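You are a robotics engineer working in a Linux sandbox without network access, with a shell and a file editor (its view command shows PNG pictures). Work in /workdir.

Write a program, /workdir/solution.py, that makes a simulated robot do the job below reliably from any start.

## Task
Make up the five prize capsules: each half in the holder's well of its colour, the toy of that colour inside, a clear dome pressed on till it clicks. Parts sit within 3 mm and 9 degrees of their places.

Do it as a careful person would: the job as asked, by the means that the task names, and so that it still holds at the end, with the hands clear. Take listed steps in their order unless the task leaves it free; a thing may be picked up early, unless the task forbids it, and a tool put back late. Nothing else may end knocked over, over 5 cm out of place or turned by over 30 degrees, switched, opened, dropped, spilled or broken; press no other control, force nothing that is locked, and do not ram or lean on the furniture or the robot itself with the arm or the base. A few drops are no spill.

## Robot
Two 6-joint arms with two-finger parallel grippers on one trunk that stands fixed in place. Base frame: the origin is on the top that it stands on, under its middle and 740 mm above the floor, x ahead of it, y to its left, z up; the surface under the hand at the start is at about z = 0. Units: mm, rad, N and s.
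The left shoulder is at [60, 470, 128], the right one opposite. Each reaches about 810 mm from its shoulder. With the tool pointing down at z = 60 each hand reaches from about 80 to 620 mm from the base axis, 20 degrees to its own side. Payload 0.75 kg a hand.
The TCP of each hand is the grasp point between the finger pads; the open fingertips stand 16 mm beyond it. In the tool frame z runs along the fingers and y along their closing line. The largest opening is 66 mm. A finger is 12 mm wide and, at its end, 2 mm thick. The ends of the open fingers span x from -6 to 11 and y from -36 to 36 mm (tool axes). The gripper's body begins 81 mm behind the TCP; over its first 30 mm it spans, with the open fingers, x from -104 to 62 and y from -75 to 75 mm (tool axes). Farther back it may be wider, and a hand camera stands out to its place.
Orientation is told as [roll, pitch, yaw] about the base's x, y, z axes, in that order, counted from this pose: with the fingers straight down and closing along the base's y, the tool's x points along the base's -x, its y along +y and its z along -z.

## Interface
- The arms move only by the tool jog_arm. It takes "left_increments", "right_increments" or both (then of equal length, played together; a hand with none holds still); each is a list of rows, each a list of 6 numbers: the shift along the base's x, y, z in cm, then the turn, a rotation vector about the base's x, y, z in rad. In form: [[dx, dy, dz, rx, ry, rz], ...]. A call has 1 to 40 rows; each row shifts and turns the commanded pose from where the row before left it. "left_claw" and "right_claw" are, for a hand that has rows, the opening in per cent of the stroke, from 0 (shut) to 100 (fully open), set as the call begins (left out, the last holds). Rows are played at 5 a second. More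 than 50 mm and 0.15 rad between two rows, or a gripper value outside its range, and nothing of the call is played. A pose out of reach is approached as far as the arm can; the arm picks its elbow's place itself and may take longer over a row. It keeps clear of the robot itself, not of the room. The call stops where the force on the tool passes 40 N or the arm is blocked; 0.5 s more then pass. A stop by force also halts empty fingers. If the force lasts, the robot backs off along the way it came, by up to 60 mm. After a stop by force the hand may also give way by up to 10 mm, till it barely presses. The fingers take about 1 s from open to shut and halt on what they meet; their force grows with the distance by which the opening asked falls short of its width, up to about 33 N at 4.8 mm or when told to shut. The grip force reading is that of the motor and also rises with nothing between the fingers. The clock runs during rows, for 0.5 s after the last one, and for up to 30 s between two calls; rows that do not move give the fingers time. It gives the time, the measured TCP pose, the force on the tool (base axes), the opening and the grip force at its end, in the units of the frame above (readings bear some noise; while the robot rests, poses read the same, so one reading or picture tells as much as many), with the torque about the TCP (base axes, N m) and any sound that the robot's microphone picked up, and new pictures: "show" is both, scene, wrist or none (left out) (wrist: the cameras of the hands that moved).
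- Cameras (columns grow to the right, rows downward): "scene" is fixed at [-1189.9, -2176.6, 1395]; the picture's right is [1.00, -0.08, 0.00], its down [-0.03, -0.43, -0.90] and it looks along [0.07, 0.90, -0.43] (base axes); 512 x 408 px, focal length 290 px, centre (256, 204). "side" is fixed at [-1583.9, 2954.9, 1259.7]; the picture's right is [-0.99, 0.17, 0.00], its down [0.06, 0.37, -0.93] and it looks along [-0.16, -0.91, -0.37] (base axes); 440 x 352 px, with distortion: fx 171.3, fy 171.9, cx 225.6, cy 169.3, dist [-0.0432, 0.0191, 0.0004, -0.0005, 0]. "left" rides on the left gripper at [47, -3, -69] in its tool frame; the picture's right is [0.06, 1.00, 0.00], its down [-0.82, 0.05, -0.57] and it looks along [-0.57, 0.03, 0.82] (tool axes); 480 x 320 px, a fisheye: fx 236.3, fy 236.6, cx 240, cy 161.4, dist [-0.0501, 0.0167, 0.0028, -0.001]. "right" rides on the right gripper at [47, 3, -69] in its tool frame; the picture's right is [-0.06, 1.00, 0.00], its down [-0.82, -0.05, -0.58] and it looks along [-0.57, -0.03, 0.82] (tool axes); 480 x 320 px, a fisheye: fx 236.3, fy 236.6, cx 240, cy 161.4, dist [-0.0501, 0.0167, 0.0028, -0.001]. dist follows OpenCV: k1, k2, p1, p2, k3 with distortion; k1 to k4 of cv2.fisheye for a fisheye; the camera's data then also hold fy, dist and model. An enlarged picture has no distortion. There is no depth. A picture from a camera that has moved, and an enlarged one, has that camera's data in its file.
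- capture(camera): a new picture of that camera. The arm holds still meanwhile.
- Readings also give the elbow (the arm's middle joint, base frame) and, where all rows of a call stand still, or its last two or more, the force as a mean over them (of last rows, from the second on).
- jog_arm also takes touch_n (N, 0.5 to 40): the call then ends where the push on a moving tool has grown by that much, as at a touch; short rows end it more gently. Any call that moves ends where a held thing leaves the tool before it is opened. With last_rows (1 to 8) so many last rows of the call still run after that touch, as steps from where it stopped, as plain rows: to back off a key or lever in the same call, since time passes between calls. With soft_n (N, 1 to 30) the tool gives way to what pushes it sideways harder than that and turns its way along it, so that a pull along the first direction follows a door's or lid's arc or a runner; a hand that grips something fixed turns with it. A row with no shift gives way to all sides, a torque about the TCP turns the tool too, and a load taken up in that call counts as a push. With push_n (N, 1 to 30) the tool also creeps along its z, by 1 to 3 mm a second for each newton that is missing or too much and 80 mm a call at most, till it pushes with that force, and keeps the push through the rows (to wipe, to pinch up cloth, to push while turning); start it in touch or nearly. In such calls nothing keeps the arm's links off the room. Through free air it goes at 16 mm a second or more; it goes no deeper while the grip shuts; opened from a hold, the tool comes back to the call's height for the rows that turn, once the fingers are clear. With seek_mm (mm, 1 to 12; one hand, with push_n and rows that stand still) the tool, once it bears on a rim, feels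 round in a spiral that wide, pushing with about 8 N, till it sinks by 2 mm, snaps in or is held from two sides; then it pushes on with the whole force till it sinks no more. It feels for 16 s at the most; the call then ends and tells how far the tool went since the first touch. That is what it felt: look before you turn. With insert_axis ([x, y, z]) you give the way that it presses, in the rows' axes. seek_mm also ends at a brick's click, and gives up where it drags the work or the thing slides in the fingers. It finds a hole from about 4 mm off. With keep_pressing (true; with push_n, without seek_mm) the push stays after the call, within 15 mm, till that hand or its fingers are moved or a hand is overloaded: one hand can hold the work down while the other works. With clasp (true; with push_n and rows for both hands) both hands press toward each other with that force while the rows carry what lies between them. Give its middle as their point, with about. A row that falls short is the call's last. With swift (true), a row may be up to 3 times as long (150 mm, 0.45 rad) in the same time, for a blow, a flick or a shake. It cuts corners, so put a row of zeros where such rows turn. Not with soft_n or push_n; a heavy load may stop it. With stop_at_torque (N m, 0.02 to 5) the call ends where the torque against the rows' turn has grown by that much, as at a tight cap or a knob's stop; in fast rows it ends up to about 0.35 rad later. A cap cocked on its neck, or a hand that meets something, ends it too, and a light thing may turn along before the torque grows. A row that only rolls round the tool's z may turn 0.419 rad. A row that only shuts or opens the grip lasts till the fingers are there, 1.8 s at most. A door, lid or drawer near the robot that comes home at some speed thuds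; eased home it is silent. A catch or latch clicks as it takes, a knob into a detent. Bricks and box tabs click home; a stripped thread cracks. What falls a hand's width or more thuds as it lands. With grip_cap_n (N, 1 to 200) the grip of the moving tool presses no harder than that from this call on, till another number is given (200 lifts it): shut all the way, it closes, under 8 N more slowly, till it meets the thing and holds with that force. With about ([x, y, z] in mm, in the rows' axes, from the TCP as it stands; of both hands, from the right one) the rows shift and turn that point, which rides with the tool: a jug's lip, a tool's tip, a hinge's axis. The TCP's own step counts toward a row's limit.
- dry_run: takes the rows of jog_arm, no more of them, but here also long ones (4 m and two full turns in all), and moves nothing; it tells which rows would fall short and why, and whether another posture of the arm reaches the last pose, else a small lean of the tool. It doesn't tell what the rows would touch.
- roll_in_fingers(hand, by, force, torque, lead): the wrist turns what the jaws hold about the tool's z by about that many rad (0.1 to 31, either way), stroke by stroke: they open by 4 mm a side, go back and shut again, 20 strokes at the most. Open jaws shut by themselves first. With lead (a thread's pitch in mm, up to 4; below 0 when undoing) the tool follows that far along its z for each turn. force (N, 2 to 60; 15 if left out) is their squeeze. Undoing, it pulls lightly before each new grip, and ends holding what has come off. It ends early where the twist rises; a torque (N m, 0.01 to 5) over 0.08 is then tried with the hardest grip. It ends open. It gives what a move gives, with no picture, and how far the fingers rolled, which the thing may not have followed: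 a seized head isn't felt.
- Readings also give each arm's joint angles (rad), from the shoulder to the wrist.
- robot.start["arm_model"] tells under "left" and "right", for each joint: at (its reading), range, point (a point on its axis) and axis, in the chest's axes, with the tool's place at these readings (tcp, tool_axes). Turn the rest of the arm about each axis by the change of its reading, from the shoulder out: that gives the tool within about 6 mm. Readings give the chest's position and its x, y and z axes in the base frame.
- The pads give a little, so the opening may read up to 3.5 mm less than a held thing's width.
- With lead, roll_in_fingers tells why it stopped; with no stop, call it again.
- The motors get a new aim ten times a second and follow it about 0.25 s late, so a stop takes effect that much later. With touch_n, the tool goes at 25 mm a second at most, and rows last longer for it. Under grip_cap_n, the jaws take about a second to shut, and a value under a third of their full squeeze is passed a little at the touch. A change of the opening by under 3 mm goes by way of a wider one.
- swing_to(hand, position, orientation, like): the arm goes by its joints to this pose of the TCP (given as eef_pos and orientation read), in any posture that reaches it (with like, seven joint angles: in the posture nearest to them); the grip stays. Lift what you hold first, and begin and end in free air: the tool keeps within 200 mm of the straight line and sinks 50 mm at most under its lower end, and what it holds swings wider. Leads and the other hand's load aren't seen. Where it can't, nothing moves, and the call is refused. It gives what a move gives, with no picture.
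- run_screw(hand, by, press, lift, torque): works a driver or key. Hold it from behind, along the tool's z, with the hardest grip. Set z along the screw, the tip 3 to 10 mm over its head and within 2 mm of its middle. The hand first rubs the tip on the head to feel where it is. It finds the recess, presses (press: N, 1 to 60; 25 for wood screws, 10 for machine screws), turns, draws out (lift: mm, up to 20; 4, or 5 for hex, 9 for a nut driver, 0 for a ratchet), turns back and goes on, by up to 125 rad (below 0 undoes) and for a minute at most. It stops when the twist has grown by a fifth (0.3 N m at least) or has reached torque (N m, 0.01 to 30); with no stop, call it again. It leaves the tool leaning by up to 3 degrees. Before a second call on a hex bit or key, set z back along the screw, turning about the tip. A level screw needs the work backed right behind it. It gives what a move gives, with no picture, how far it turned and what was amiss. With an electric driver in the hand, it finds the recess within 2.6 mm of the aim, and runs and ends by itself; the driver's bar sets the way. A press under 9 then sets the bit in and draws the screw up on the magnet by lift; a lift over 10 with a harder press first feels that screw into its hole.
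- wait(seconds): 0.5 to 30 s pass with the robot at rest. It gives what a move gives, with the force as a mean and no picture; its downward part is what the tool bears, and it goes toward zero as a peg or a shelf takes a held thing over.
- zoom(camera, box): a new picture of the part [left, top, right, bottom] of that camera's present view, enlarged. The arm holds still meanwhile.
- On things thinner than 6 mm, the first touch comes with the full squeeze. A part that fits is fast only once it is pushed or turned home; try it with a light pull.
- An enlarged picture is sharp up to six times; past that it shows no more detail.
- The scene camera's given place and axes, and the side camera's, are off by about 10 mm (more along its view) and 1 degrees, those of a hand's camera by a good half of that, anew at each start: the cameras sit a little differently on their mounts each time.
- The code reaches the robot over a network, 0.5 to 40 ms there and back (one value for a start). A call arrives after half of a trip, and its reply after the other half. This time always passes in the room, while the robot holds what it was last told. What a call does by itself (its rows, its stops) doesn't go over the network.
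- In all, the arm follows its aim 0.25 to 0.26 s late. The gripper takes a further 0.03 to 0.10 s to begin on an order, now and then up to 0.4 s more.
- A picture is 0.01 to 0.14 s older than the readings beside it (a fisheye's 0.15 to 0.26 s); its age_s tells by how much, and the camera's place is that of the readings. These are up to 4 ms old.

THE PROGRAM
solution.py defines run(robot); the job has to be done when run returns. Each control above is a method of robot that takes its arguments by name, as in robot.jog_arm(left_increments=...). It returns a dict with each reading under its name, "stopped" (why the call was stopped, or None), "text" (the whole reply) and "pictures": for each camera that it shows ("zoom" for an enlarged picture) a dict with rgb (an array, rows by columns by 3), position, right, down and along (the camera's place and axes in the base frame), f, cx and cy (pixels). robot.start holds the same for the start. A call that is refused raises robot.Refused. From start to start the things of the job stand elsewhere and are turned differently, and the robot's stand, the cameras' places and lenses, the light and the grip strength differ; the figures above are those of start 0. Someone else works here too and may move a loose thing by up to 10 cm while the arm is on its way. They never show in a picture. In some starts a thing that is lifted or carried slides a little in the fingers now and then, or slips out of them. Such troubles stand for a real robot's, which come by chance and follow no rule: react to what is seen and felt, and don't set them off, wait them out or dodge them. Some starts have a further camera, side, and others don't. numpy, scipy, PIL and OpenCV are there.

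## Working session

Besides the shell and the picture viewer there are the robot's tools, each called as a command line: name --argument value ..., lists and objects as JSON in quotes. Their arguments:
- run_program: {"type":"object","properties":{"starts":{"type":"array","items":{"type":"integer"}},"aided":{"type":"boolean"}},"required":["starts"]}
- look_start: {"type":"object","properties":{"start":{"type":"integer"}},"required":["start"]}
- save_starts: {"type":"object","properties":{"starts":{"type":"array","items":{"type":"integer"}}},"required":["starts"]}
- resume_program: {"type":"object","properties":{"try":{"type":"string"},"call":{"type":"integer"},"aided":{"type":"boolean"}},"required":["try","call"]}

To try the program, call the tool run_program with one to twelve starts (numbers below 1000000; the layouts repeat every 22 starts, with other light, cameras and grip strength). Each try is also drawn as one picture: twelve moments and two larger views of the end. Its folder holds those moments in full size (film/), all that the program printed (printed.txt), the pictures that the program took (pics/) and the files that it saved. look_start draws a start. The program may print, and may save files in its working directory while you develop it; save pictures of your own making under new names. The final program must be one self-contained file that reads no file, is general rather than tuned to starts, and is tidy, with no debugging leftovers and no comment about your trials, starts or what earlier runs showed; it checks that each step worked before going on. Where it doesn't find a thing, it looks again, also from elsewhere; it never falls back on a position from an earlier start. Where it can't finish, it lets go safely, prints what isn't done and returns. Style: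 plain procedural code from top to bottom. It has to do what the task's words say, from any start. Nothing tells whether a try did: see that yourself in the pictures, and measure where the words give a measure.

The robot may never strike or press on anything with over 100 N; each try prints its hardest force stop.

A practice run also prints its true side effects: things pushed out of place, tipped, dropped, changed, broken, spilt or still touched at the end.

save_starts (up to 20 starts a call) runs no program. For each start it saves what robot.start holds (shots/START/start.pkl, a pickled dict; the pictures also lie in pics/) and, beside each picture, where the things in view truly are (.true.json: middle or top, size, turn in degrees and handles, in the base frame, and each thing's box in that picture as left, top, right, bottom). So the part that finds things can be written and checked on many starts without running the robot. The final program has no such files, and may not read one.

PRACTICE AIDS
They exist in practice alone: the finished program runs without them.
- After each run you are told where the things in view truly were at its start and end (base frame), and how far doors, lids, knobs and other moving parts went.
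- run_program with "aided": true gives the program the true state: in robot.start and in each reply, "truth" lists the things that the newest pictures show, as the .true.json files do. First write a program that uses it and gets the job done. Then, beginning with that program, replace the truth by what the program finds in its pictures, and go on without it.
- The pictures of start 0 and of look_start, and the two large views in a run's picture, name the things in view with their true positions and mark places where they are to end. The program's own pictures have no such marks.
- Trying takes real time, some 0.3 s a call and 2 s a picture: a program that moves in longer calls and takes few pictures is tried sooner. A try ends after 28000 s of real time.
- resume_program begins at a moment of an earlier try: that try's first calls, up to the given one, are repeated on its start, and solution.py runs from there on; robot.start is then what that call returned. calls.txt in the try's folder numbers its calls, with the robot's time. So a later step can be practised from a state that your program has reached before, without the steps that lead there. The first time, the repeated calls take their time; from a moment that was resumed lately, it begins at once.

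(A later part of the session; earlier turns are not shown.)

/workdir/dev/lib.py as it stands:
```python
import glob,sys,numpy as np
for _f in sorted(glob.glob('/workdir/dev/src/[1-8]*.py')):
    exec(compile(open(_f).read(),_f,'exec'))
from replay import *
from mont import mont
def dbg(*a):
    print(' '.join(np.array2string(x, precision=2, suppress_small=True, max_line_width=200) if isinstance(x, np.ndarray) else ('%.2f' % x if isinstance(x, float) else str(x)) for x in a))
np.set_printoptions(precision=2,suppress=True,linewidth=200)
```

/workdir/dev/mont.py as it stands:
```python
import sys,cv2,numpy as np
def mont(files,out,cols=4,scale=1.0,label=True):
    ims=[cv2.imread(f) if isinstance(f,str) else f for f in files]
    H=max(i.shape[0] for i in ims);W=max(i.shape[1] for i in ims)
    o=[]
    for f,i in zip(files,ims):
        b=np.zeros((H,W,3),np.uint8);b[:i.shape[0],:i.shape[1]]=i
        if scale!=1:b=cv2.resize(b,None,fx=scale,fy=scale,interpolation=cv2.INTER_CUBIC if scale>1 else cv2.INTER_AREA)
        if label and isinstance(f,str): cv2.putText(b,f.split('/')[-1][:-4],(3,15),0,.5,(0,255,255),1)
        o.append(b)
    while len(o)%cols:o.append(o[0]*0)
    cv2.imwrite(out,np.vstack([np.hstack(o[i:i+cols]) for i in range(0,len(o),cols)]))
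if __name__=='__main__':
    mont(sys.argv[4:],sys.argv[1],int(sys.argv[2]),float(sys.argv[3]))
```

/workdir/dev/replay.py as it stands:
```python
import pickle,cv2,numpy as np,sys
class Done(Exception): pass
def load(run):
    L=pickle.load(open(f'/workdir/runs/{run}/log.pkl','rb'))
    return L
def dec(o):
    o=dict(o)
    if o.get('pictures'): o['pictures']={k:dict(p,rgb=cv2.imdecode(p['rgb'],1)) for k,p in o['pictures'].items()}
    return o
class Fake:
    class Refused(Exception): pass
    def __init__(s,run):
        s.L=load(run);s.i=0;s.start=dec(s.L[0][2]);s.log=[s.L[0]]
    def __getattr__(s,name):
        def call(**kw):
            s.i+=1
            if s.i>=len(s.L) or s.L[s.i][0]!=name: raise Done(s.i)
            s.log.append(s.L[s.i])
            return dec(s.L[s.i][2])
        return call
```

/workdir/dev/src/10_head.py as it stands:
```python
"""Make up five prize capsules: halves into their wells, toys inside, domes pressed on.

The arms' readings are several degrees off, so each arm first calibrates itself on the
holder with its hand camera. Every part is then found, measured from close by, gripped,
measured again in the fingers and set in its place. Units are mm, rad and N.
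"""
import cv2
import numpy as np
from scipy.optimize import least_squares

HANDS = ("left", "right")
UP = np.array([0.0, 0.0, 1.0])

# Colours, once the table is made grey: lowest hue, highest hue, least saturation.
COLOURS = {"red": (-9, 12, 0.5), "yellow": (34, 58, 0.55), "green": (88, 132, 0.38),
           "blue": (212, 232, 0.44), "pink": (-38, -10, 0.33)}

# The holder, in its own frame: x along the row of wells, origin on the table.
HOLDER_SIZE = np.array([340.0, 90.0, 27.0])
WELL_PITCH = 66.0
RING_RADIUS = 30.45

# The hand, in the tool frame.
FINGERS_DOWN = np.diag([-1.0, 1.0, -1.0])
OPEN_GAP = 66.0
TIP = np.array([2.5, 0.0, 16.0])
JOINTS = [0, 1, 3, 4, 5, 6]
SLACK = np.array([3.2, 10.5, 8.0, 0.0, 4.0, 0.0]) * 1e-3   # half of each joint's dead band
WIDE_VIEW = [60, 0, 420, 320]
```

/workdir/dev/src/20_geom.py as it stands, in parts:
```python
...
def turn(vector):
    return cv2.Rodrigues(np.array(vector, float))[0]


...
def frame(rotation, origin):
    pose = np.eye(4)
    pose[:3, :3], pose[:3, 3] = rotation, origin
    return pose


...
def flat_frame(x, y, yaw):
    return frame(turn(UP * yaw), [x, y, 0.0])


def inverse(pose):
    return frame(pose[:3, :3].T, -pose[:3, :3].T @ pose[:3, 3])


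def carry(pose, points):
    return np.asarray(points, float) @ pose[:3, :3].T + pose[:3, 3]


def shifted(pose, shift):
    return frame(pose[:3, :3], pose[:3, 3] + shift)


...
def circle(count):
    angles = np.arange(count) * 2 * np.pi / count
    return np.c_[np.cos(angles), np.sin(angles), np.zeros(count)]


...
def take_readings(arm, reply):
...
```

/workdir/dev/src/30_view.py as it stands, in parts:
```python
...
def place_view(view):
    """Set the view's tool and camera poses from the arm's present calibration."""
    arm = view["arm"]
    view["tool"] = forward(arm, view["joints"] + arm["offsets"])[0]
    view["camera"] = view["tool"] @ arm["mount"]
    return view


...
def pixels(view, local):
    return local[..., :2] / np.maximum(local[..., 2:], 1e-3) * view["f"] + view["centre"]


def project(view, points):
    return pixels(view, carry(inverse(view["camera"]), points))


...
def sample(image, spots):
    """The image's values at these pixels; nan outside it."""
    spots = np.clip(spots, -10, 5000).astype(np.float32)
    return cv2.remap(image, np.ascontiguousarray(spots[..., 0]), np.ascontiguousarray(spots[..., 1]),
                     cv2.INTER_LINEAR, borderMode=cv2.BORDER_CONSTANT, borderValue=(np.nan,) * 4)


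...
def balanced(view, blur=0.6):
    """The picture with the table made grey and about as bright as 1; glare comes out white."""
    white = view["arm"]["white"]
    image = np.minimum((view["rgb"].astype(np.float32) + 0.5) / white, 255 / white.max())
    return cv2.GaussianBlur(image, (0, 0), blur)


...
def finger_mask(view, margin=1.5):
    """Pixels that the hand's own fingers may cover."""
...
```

```bash
cd /workdir; ls runs/003_start0 runs/004_start22 | head -60; ls start0 start0/pics; cat start0/pics/000_right.json | head -c 1500; echo; cat shots/0/pics/*right*.true.json 2>/dev/null | head -c 1500
```

```text
runs/003_start0:
calls.txt
film
film.png
log.pkl
pics
printed.txt
solution.py
z_all.png
z_dome.png
z_dome2.png
z_half.png
z_half2.png
z_leaf.png
z_well.png

runs/004_start22:
calls.txt
d1.png
f0.png
f1.png
f2.png
film
film.png
g1.png
g2.png
h0.png
h1.png
l0.png
l1.png
l2.png
log.pkl
pics
printed.txt
solution.py
w1.png
w2.png
start0:
pics

start0/pics:
000_left.json
000_left.png
000_right.json
000_right.png
000_scene.json
000_scene.png
000_side.json
000_side.png
{"position": [300.2, -65.7, 284.1], "right": [0.0564, 0.9983, -0.0117], "down": [0.823, -0.0398, 0.5666], "along": [0.5652, -0.0415, -0.8239], "f": 236.3, "cx": 240.0, "cy": 161.4, "fy": 236.6, "dist": [-0.0501, 0.0167, 0.0028, -0.001], "model": "fisheye", "age_s": 0.179}
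{"time_s": 0.0, "things": [{"name": "capsule holder", "centre": [317.0, 51.0, 14.0], "size": [340.0, 90.0, 27.0], "yaw": -91.0, "tilt": 0, "foot_top_z": [0.0, 27.0], "box": [172, -21, 463, 105]}, {"name": "capsule half", "centre": [414.0, -278.0, 16.0], "size": [49.0, 49.0, 32.0], "yaw": -11.0, "tilt": 0, "foot_top_z": [0.0, 32.0], "box": [83, 112, 116, 148]}, {"name": "toy car", "centre": [476.0, 255.0, 9.0], "size": [29.0, 16.0, 18.0], "yaw": -117.0, "tilt": 0, "foot_top_z": [0.0, 18.0], "box": [419, 130, 432, 145]}, {"name": "capsule half", "centre": [442.0, -43.0, 16.0], "size": [49.0, 49.0, 32.0], "yaw": 50.0, "tilt": 0, "foot_top_z": [0.0, 32.0], "box": [243, 110, 283, 149]}, {"name": "toy duck", "centre": [259.0, -158.0, 11.0], "size": [30.0, 18.0, 22.0], "yaw": 98.0, "tilt": 0, "foot_top_z": [0.0, 23.0], "box": [138, -8, 163, 11]}, {"name": "capsule half", "centre": [490.0, 66.0, 16.0], "size": [49.0, 49.0, 32.0], "yaw": -153.0, "tilt": 0, "foot_top_z": [0.0, 32.0]}, {"name": "toy frog", "centre": [409.0, 38.0, 9.0], "size": [23.0, 22.0, 18.0], "yaw": -46.0, "tilt": 0, "foot_top_z": [0.0, 18.0], "box": [310, 89, 331, 110]}, {"name": "capsule half", "centre": [300.0, 426.0, 16.0], "size": [49.0, 49.0, 32.0], "yaw": -7.0, "tilt": 0, "foot_top_z": [0.0, 32.0]}, {"name": "toy die", "centre": [527.0, 149.0, 10.0], "size": [19.0, 19.0, 19.0], "yaw": 111.0, "tilt": 0, "foot_top_z": [0.0, 19.0]}, {"name": "capsule half", "centre": [225.0, 303.0, 16.0], "size": [49.0, 49.0, 32
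```

```bash
cd /workdir/dev; python3 mont.py ../v/a.png 3 1.1 ../runs/004_start22/l0.png ../runs/004_start22/l1.png ../runs/004_start22/l2.png; python3 mont.py ../v/b.png 2 1.8 ../start0/pics/000_right.png ../start0/pics/000_left.png
```

```text
(no output)
```

View /workdir/v/a.png

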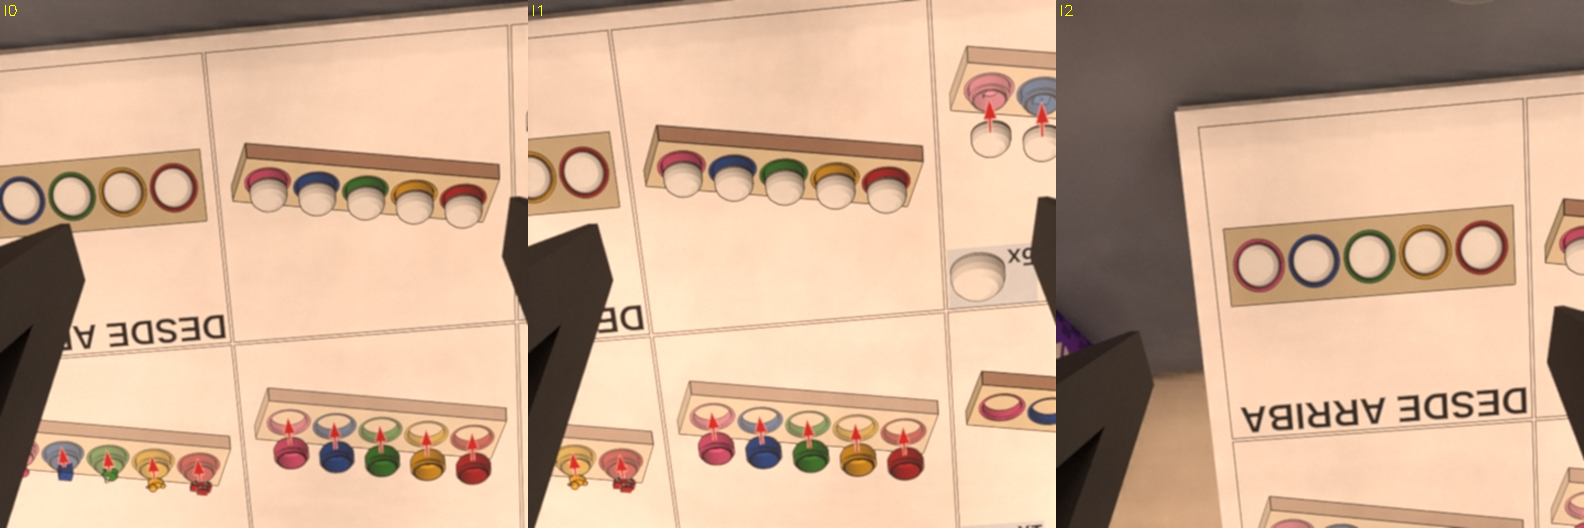

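View /workdir/v/b.png

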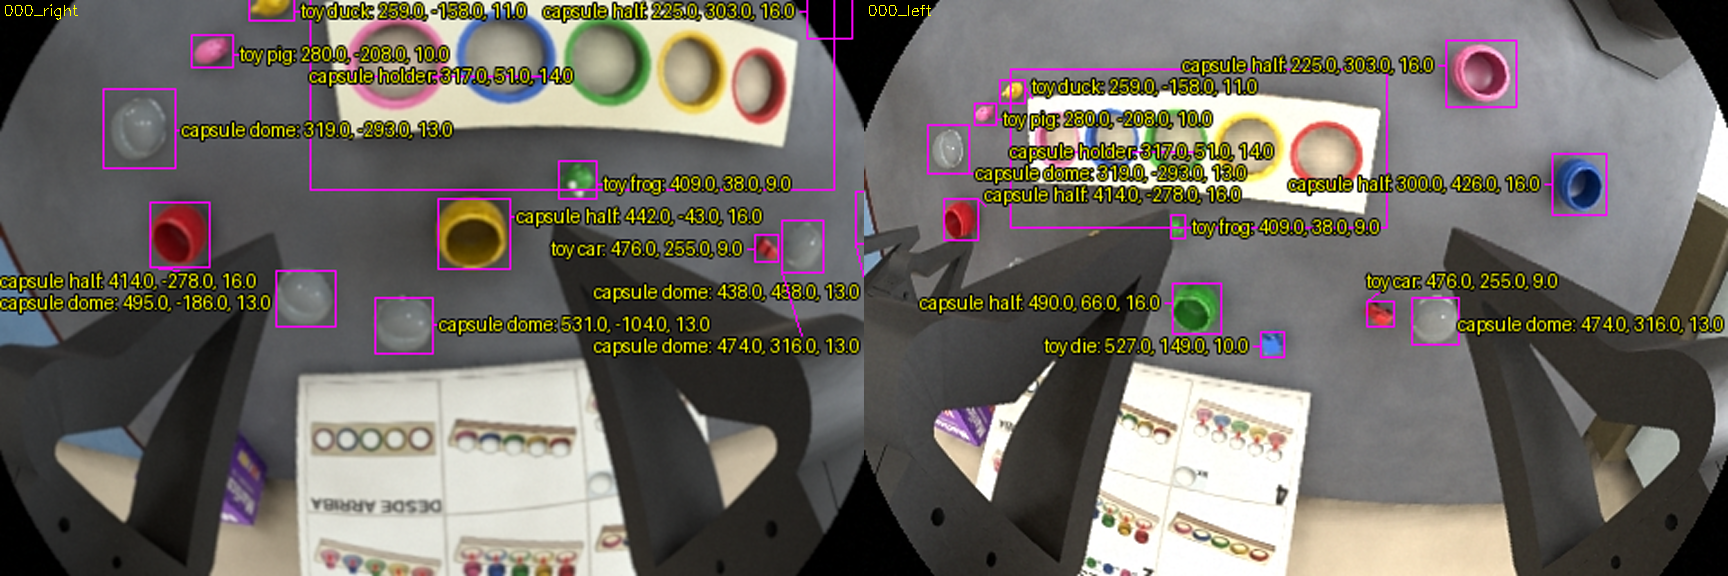

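```bash
cd /workdir/dev; cat >> lib.py <<'E'
def log_view(L,i,arms):
    """view for zoom entry i of a recorder log"""
    hand=L[i][1]['camera']; arm=[a for a in arms if a['name']==hand][0]
    j=i
    while hand+'_eef_pos' not in L[j][2]: j-=1
    a=dict(arm); take_readings(a,L[j][2]); p=dec(L[i][2])['pictures']['zoom']
    return place_view({"arm":arm,"joints":a["joints"],"gap":a["gap"],"rgb":p["rgb"],"f":p["f"],"centre":np.array([p["cx"],p["cy"]]),'truth':L[i][2].get('truth')})
def dots(o,uv,col=(0,0,0),r=8):
    for u in np.clip(uv,-3000,3000): cv2.circle(o,tuple(int(x) for x in (u*16).round()),r,col,-1,cv2.LINE_AA,4)
    return o
E
cat > t4.py <<'E'
exec(open('lib.py').read())
import pickle
arms,holder,order,V=pickle.load(open('s22.pkl','rb'))
L=load('007_start22'); ims=[]
for i in (103,109,183,193,73,208):
    v=log_view(L,i,arms); im=balanced(v,.7); g=np.log(im)
    m=np.median(g)
    o=np.clip(128+(g-m)*(330 if i in(103,109,183) else 130),0,255).astype(np.uint8)[...,::-1]
    ims.append(cv2.resize(o[110:430,80:400],None,fx=1.75,fy=1.75,interpolation=cv2.INTER_CUBIC)); print(i,v['f'])
mont(ims,'../v/a.png',3,1)
E
python3 t4.py; python3 mont.py ../v/b.png 3 1 ../runs/004_start22/{h0,h1,d1,w1,g1,g2}.png
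```

```text
103 542.2
109 371.4
183 453.4
193 412.5
73 451.0
208 561.1
```

View /workdir/v/a.png

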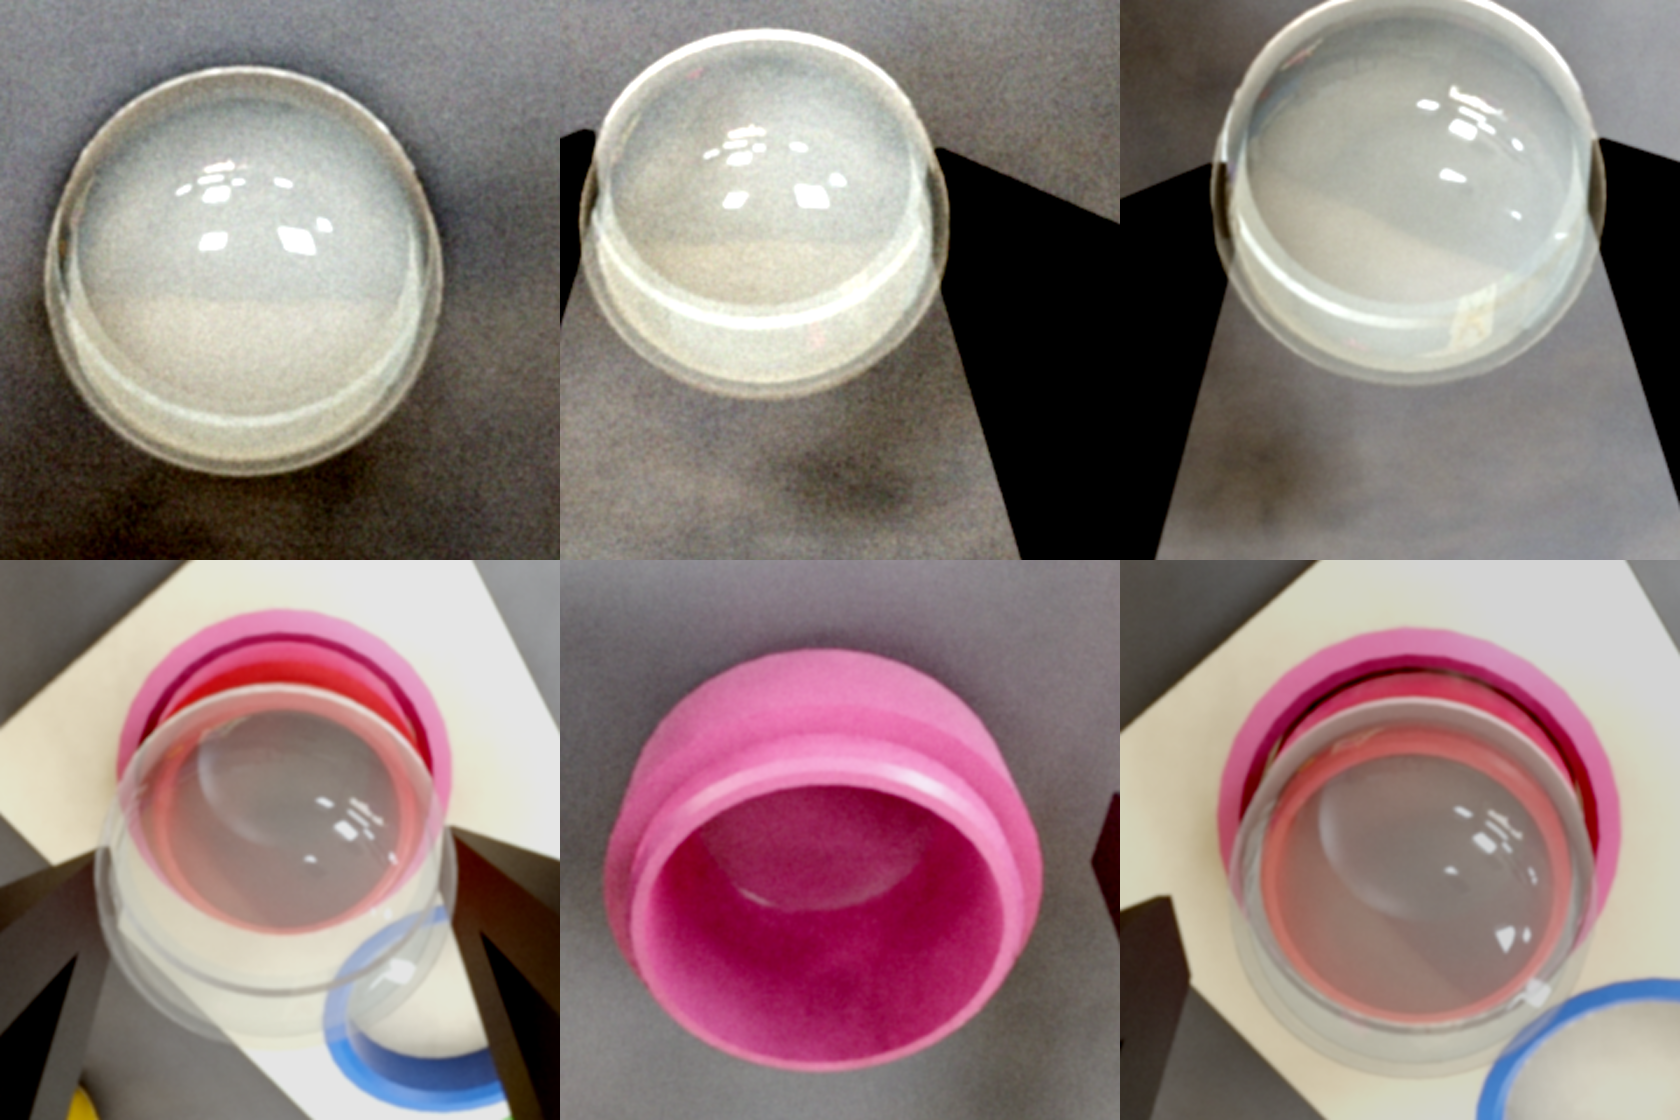

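View /workdir/v/b.png

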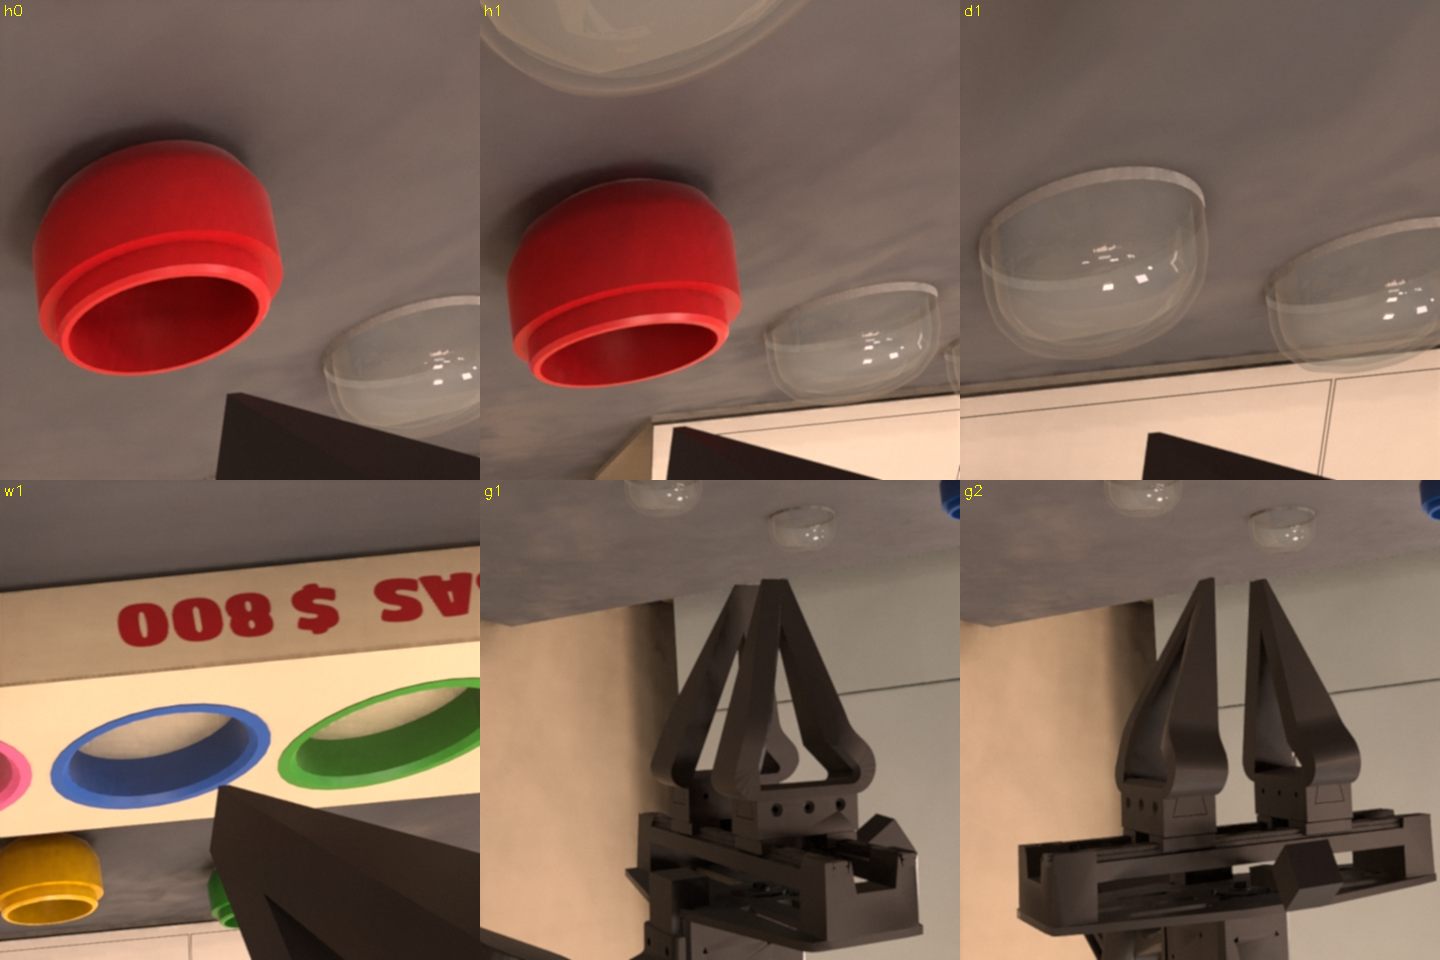

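```bash
cd /workdir/dev; cat > src/50_parts.py <<'E'
# ---------------------------------------------------------------- round parts from close by

def edge_maps(view):
    """For eight directions, how clearly each pixel lies on an edge that faces that way (0 to 1)."""
    image = np.log(balanced(view, 1.2) + 0.15)
    across, down = (cv2.Sobel(image, cv2.CV_32F, *order, ksize=3) / 8 for order in ((1, 0), (0, 1)))
    level = cv2.dilate(np.hypot(across, down).max(2), np.ones((5, 5))) + 0.008
    slopes = [np.abs(across * x + down * y).max(2) for x, y, _ in circle(16)[:8].astype(np.float32)]
    clear = finger_mask(view) == 0
    clear[[0, -1]] = clear[:, [0, -1]] = False
    return np.array([np.maximum(slopes[way] - slopes[way - 4], 0) / level * clear for way in range(8)])


def round_edges(view, pose, shape):
    """Points of a round part that show as edges, in its own frame, and the way that each edge faces."""
    local = inverse(view["camera"]) @ pose
    skin = np.vstack([circle(120) * radius + UP * height for radius, height in shape["profile"]])
    normals = circle(80)[:, :2]
    points = [skin[(pixels(view, carry(local, skin)) @ normals.T).argmax(0)]]
    angles = [np.arctan2(normals[:, 1], normals[:, 0])]
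    for radius, height in shape["lines"]:
        points.append(circle(40) * radius + UP * height)
        spots = pixels(view, carry(local, points[-1]))
        tangent = np.roll(spots, -1, 0) - np.roll(spots, 1, 0)
        angles.append(np.arctan2(tangent[:, 0], -tangent[:, 1]))
    return np.vstack(points), np.round(np.concatenate(angles) * 8 / np.pi).astype(int) % 8


def fit_round(view, shape, guess, play, axes=np.eye(3)):
    """Search round a guessed pose for the one that fits the edges best. Gives it and its score (0 to 1).

    play tells how far the part may be off, in mm: its rim turned about each of the axes, then shifted along them.
    """
    maps, to_camera, play = edge_maps(view), inverse(view["camera"]), np.array(play, float)
    per_mm = view["f"] / carry(to_camera, guess[:3, 3])[2]

    def placed(change):
        middle = carry(guess, UP * 12)
        rotation = turn(axes @ change[:3] / PART_RADIUS)
        return frame(rotation, middle + axes @ change[3:] - rotation @ middle) @ guess

    def best_near(change, counts, step, blurred, keep):
        points, ways = round_edges(view, placed(change), shape)
        spots = project(view, carry(placed(change), points))
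        slopes = np.array([project(view, carry(placed(change + one), points)) - spots for one in np.eye(6)])
        grid = np.stack(np.meshgrid(*[np.arange(-n, n + 1) * step for n in counts]), -1).reshape(-1, 6)
        grid = grid[(np.abs(change + grid) <= play + 1e-6).all(1)]
        trials = spots.astype(np.float32) + np.tensordot(grid.astype(np.float32), slopes.astype(np.float32), 1)
        trials = np.clip(trials + 0.5, 0, maps.shape[1] - 1).astype(np.int16)
        scores, found = blurred[ways, trials[..., 1], trials[..., 0]].mean(1), []
        while len(found) < keep and scores.max() > -1:
            best = scores.argmax()
            found.append((scores[best], change + grid[best]))
            scores[np.abs(grid - grid[best]).max(1) < 1.5 * step] = -1
        return found

    found = [(0.0, np.zeros(6))]
    for step, keep in ((1.6, 8), (0.8, 4), (0.4, 2), (0.2, 1)):
        size = 2 * int(0.6 * step * per_mm) + 1
        blurred = np.array([cv2.dilate(one, cv2.getStructuringElement(cv2.MORPH_ELLIPSE, (size, size)))
                            for one in maps])
        counts = (play / step).astype(int) if step > 1 else np.minimum(play / step, 2).astype(int)
        found = [each for _, change in found for each in best_near(change, counts, step, blurred, keep // len(found) or 1)]
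        found = sorted(found, key=lambda each: -each[0])[:keep]
    return placed(found[0][1]), float(found[0][0])


E
python3 - <<'E'
p='src/10_head.py'; s=open(p).read()
s=s.replace('''# The hand, in the tool frame.''','''# The round parts: (radius, height) of their outlines, and of further circles that show as edges.
PART_RADIUS = 24.5
SHAPES = {"half": {"profile": [(19, 0), (23, 4), (24.5, 9), (24.5, 26), (21.5, 31), (20.5, 32)], "lines": [(19.3, 32)]},
          "dome": {"profile": [(24.5, 0), (24.5, 13), (23.5, 18), (21, 22), (17, 25), (12, 26)],
                   "lines": [(24.5, 0), (24.5, 2)]}}

# The hand, in the tool frame.''')
open(p,'w').write(s)
E
cat > t5.py <<'E'
exec(open('lib.py').read())
import pickle,time
arms,holder,order,V=pickle.load(open('s22.pkl','rb'))
L=load('007_start22'); ims=[]
for kind,I in (('half',(68,71,73,138,143,147)),('dome',(95,103,105,167,175,179))):
  for i in I:
    v=log_view(L,i,arms); tip=carry(v['tool'],TIP); t=time.time()
    p,s=fit_round(v,SHAPES[kind],flat_frame(tip[0],tip[1],0),[0,0,0,14,14,2])
    dbg(kind,i,p[:3,3],s,time.time()-t)
    ims.append(dots(v['rgb'][...,::-1].copy(),project(v,carry(p,round_edges(v,p,SHAPES[kind])[0])),(0,255,0))[120:440,80:400])
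mont(ims,'../v/a.png',4,1.25)
E
python3 t5.py
```

```text
half 68 [229.12 299.08   0.6 ] 0.74 0.26
half 71 [229.29 299.51   0.8 ] 0.73 0.16
half 73 [229.75 298.97   0.2 ] 0.70 0.15
half 138 [ 418.01 -280.68    0.4 ] 0.74 0.14
half 143 [ 417.74 -280.74    0.6 ] 0.72 0.15
half 147 [ 417.91 -280.71    0.6 ] 0.74 0.16
dome 95 [441.27 456.27   1.2 ] 0.54 0.15
dome 103 [441.82 456.03   1.  ] 0.53 0.16
dome 105 [441.42 456.69   1.6 ] 0.50 0.16
dome 167 [ 322.49 -295.9    -1.6 ] 0.56 0.16
dome 175 [ 322.71 -296.69   -1.2 ] 0.57 0.15
dome 179 [ 322.69 -296.14   -1.4 ] 0.51 0.14
```

View /workdir/v/a.png

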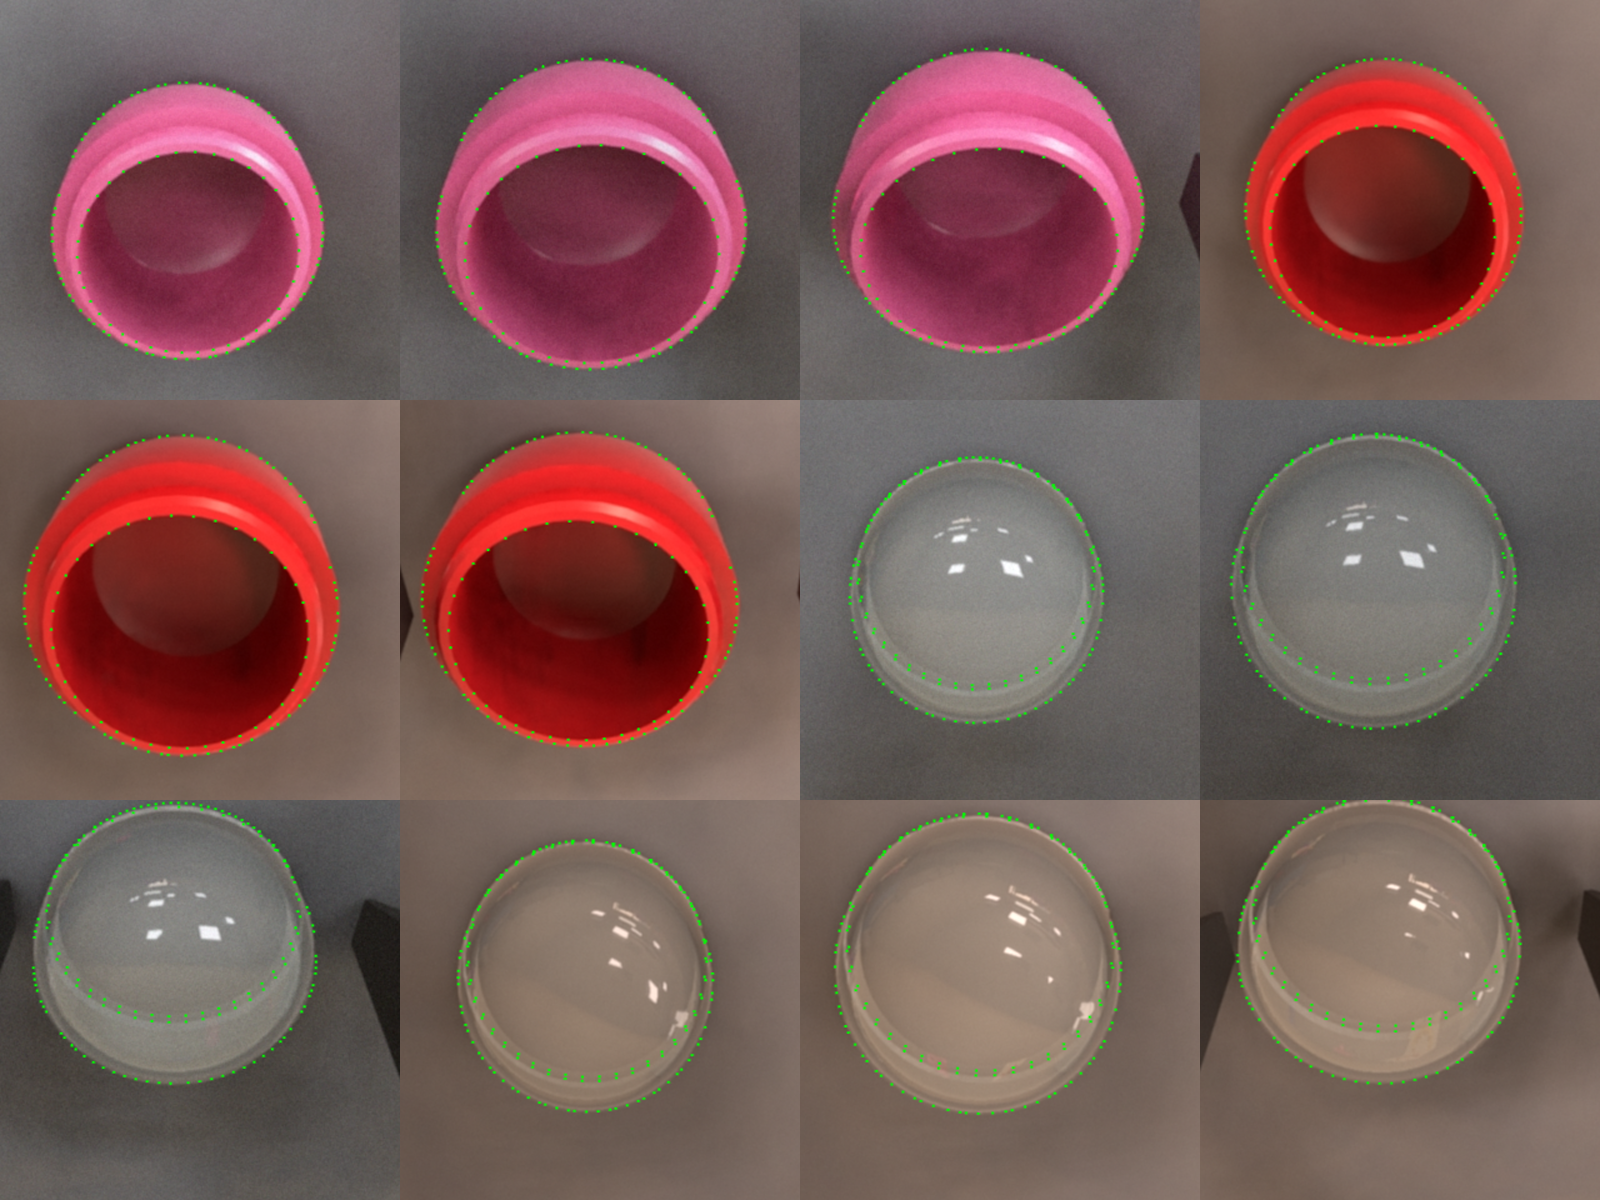

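```bash
cd /workdir/dev; cat > t6.py <<'E'
exec(open('lib.py').read())
import pickle,time
from scipy.optimize import minimize
arms,holder,order,V=pickle.load(open('s22.pkl','rb'))
L=load('007_start22'); ims=[]
def shape_of(kind,x):
    if kind=='half': return {"profile":[(x[0],0),(x[1],4),(x[2],8),(x[3],12),(x[3],x[4]),(x[5],31),(x[6],32)],"lines":[(x[7],32)]}
    return {"profile":[(x[0],0),(x[1],x[2]),(x[3],15),(x[4],19),(x[5],23),(x[6],26)],"lines":[(x[7],0),(x[8],x[9])]}
def sc(v,maps,p,sh):
    P,w=round_edges(v,p,sh); uv=project(v,carry(p,P)); 
    from scipy.ndimage import map_coordinates
    return map_coordinates(maps,[w,uv[:,1],uv[:,0]],order=1)
for kind,G,x in (('half',((68,71,73),(138,143,147)),[19,23,24.3,24.5,26,21.5,20.5,19.3]),('dome',((95,103,105),(167,175,179)),[24.5,24.5,10,24,23,20,12,24.5,24.5,2])):
    x=np.array(x,float); D=[]
    for g in G:
        for i in g:
            v=log_view(L,i,arms); tip=carry(v['tool'],TIP); p,s=fit_round(v,SHAPES[kind],flat_frame(tip[0],tip[1],0),[0,0,0,14,14,0])
            D.append([v,edge_maps(v),p])
    for it in range(6):
        for k in range(len(x)):
            best=max((np.mean([sc(v,m,p,shape_of(kind,x+np.eye(len(x))[k]*d)).mean() for v,m,p in D]),d) for d in np.array([0,-1,1,-2,2,-4,4])*(.3 if it<2 else .1))
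            x[k]+=best[1]
        for d in D:
            r=minimize(lambda y:-sc(d[0],d[1],shifted(d[2],[y[0],y[1],0]),shape_of(kind,x)).mean(),[0,0],method='Nelder-Mead',options=dict(initial_simplex=[[0,0],[.3,0],[0,.3]],xatol=.02,fatol=1e-3))
            d[2]=shifted(d[2],[*r.x,0])
        dbg(kind,x,best[0])
    for v,m,p in D:
        s=sc(v,m,p,shape_of(kind,x)); dbg(p[:3,3],s[:80].mean(),s[80:120].mean(),s[120:].mean() if len(s)>120 else 0)
E
python3 t6.py
```

```text
half [20.2 22.7 24.3 24.8 26.  21.8 20.8 19.3] 0.7554489
half [21.4 22.7 24.3 24.8 26.  21.8 20.8 19.3] 0.77188516
half [21.5 22.9 24.3 24.9 25.8 21.8 20.9 19.2] 0.7824355
half [21.5 22.9 24.2 24.9 25.8 21.8 20.9 19.2] 0.78338146
half [21.5 22.8 24.2 24.9 25.9 21.8 21.  19.2] 0.78482056
half [21.4 22.8 24.2 24.9 25.9 21.8 21.  19.2] 0.78547096
[229.27 298.96   0.  ] 0.81011754 0.7975055 0
[229.54 299.36   0.  ] 0.809315 0.76189226 0
[229.69 298.94   0.  ] 0.7662747 0.73947155 0
[ 418.1  -280.48    0.  ] 0.7982856 0.8249853 0
[ 417.84 -280.63    0.  ] 0.7969913 0.7975759 0
[ 418.11 -280.57    0.  ] 0.7488103 0.7575478 0
dome [24.5 24.5 11.2 24.  22.4 19.4 13.2 24.5 24.5  1.4] 0.45776883
dome [24.5 24.5 11.5 24.  22.4 19.1 14.4 24.5 24.5  1.4] 0.47784114
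dome [24.5 24.5 11.9 23.6 22.4 19.2 14.8 24.5 24.6  1.2] 0.4849892
dome [24.5 24.5 12.3 23.6 22.3 19.  15.2 24.6 24.6  1.1] 0.48995623
dome [24.5 24.5 12.1 23.5 22.3 18.9 15.4 24.6 24.6  0.9] 0.50221336
dome [24.5 24.5 12.1 23.5 22.3 18.9 15.4 24.6 24.6  0.9] 0.50252515
[441.5  456.32   0.  ] 0.39132985 0.36885428 0.39433974
[442.29 455.64   0.  ] 0.4777256 0.34535584 0.3390461
[442.69 457.8    0.  ] 0.4622081 0.32205573 0.32705697
[ 322.39 -296.02    0.  ] 0.6983026 0.44859466 0.53685904
[ 322.67 -296.64    0.  ] 0.70975506 0.4811245 0.5926431
[ 322.57 -296.11    0.  ] 0.7197255 0.4168516 0.5702855
```

```bash
cd /workdir/dev; cat > t7.py <<'E'
exec(open('lib.py').read())
import pickle,time
arms,holder,order,V=pickle.load(open('s22.pkl','rb'))
L=load('007_start22'); ims=[]
sh=SHAPES['dome']
for i in (95,103,105,167,175,179):
    v=log_view(L,i,arms); tip=carry(v['tool'],TIP)
    p=flat_frame(441.9,456.0,0) if i<150 else flat_frame(322.6,-296.2,0)
    local=inverse(v['camera'])@p
    skin=np.vstack([circle(720)*r+UP*h for r,h in sh['profile']]); n=circle(240)[:,:2]
    P=skin[(pixels(v,carry(local,skin))@n.T).argmax(0)]; uv=pixels(v,carry(local,P)); k=v['f']/carry(local,P)[:,2]
    s=np.linspace(-5,3,161)
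    g=np.log(balanced(v,.5).mean(2)); pr=sample(g,uv[None]+s[:,None,None]*k[None,:,None]*n[None]); pr-=np.nanmedian(pr[-30:],0)
    o=np.clip(110+np.nan_to_num(pr)*500,0,255).astype(np.uint8); o=cv2.cvtColor(cv2.resize(o,None,fx=3,fy=1),cv2.COLOR_GRAY2BGR)
    o[100,::6]=(0,0,255)
    for t in range(0,161,20): o[t,:8]=(0,255,0)
    ims.append(o)
    a=np.arctan2(*(v['camera'][:3,3]-p[:3,3])[1::-1]); ph=a+np.linspace(-np.pi,np.pi,240); C=np.c_[np.cos(ph),np.sin(ph),0*ph]*24.5
    pr=sample(g,project(v,carry(p,C[None]+s[::-1,None,None]*-UP)));pr-=np.nanmedian(pr,0)
    o=np.clip(110+np.nan_to_num(pr)*600,0,255).astype(np.uint8); o=cv2.cvtColor(cv2.resize(o,None,fx=3,fy=1),cv2.COLOR_GRAY2BGR); o[60,::6]=(0,0,255)
    ims.append(o)
mont(ims,'../v/a.png',2,1.1)
E
python3 t7.py
```

```text
(no output)
```

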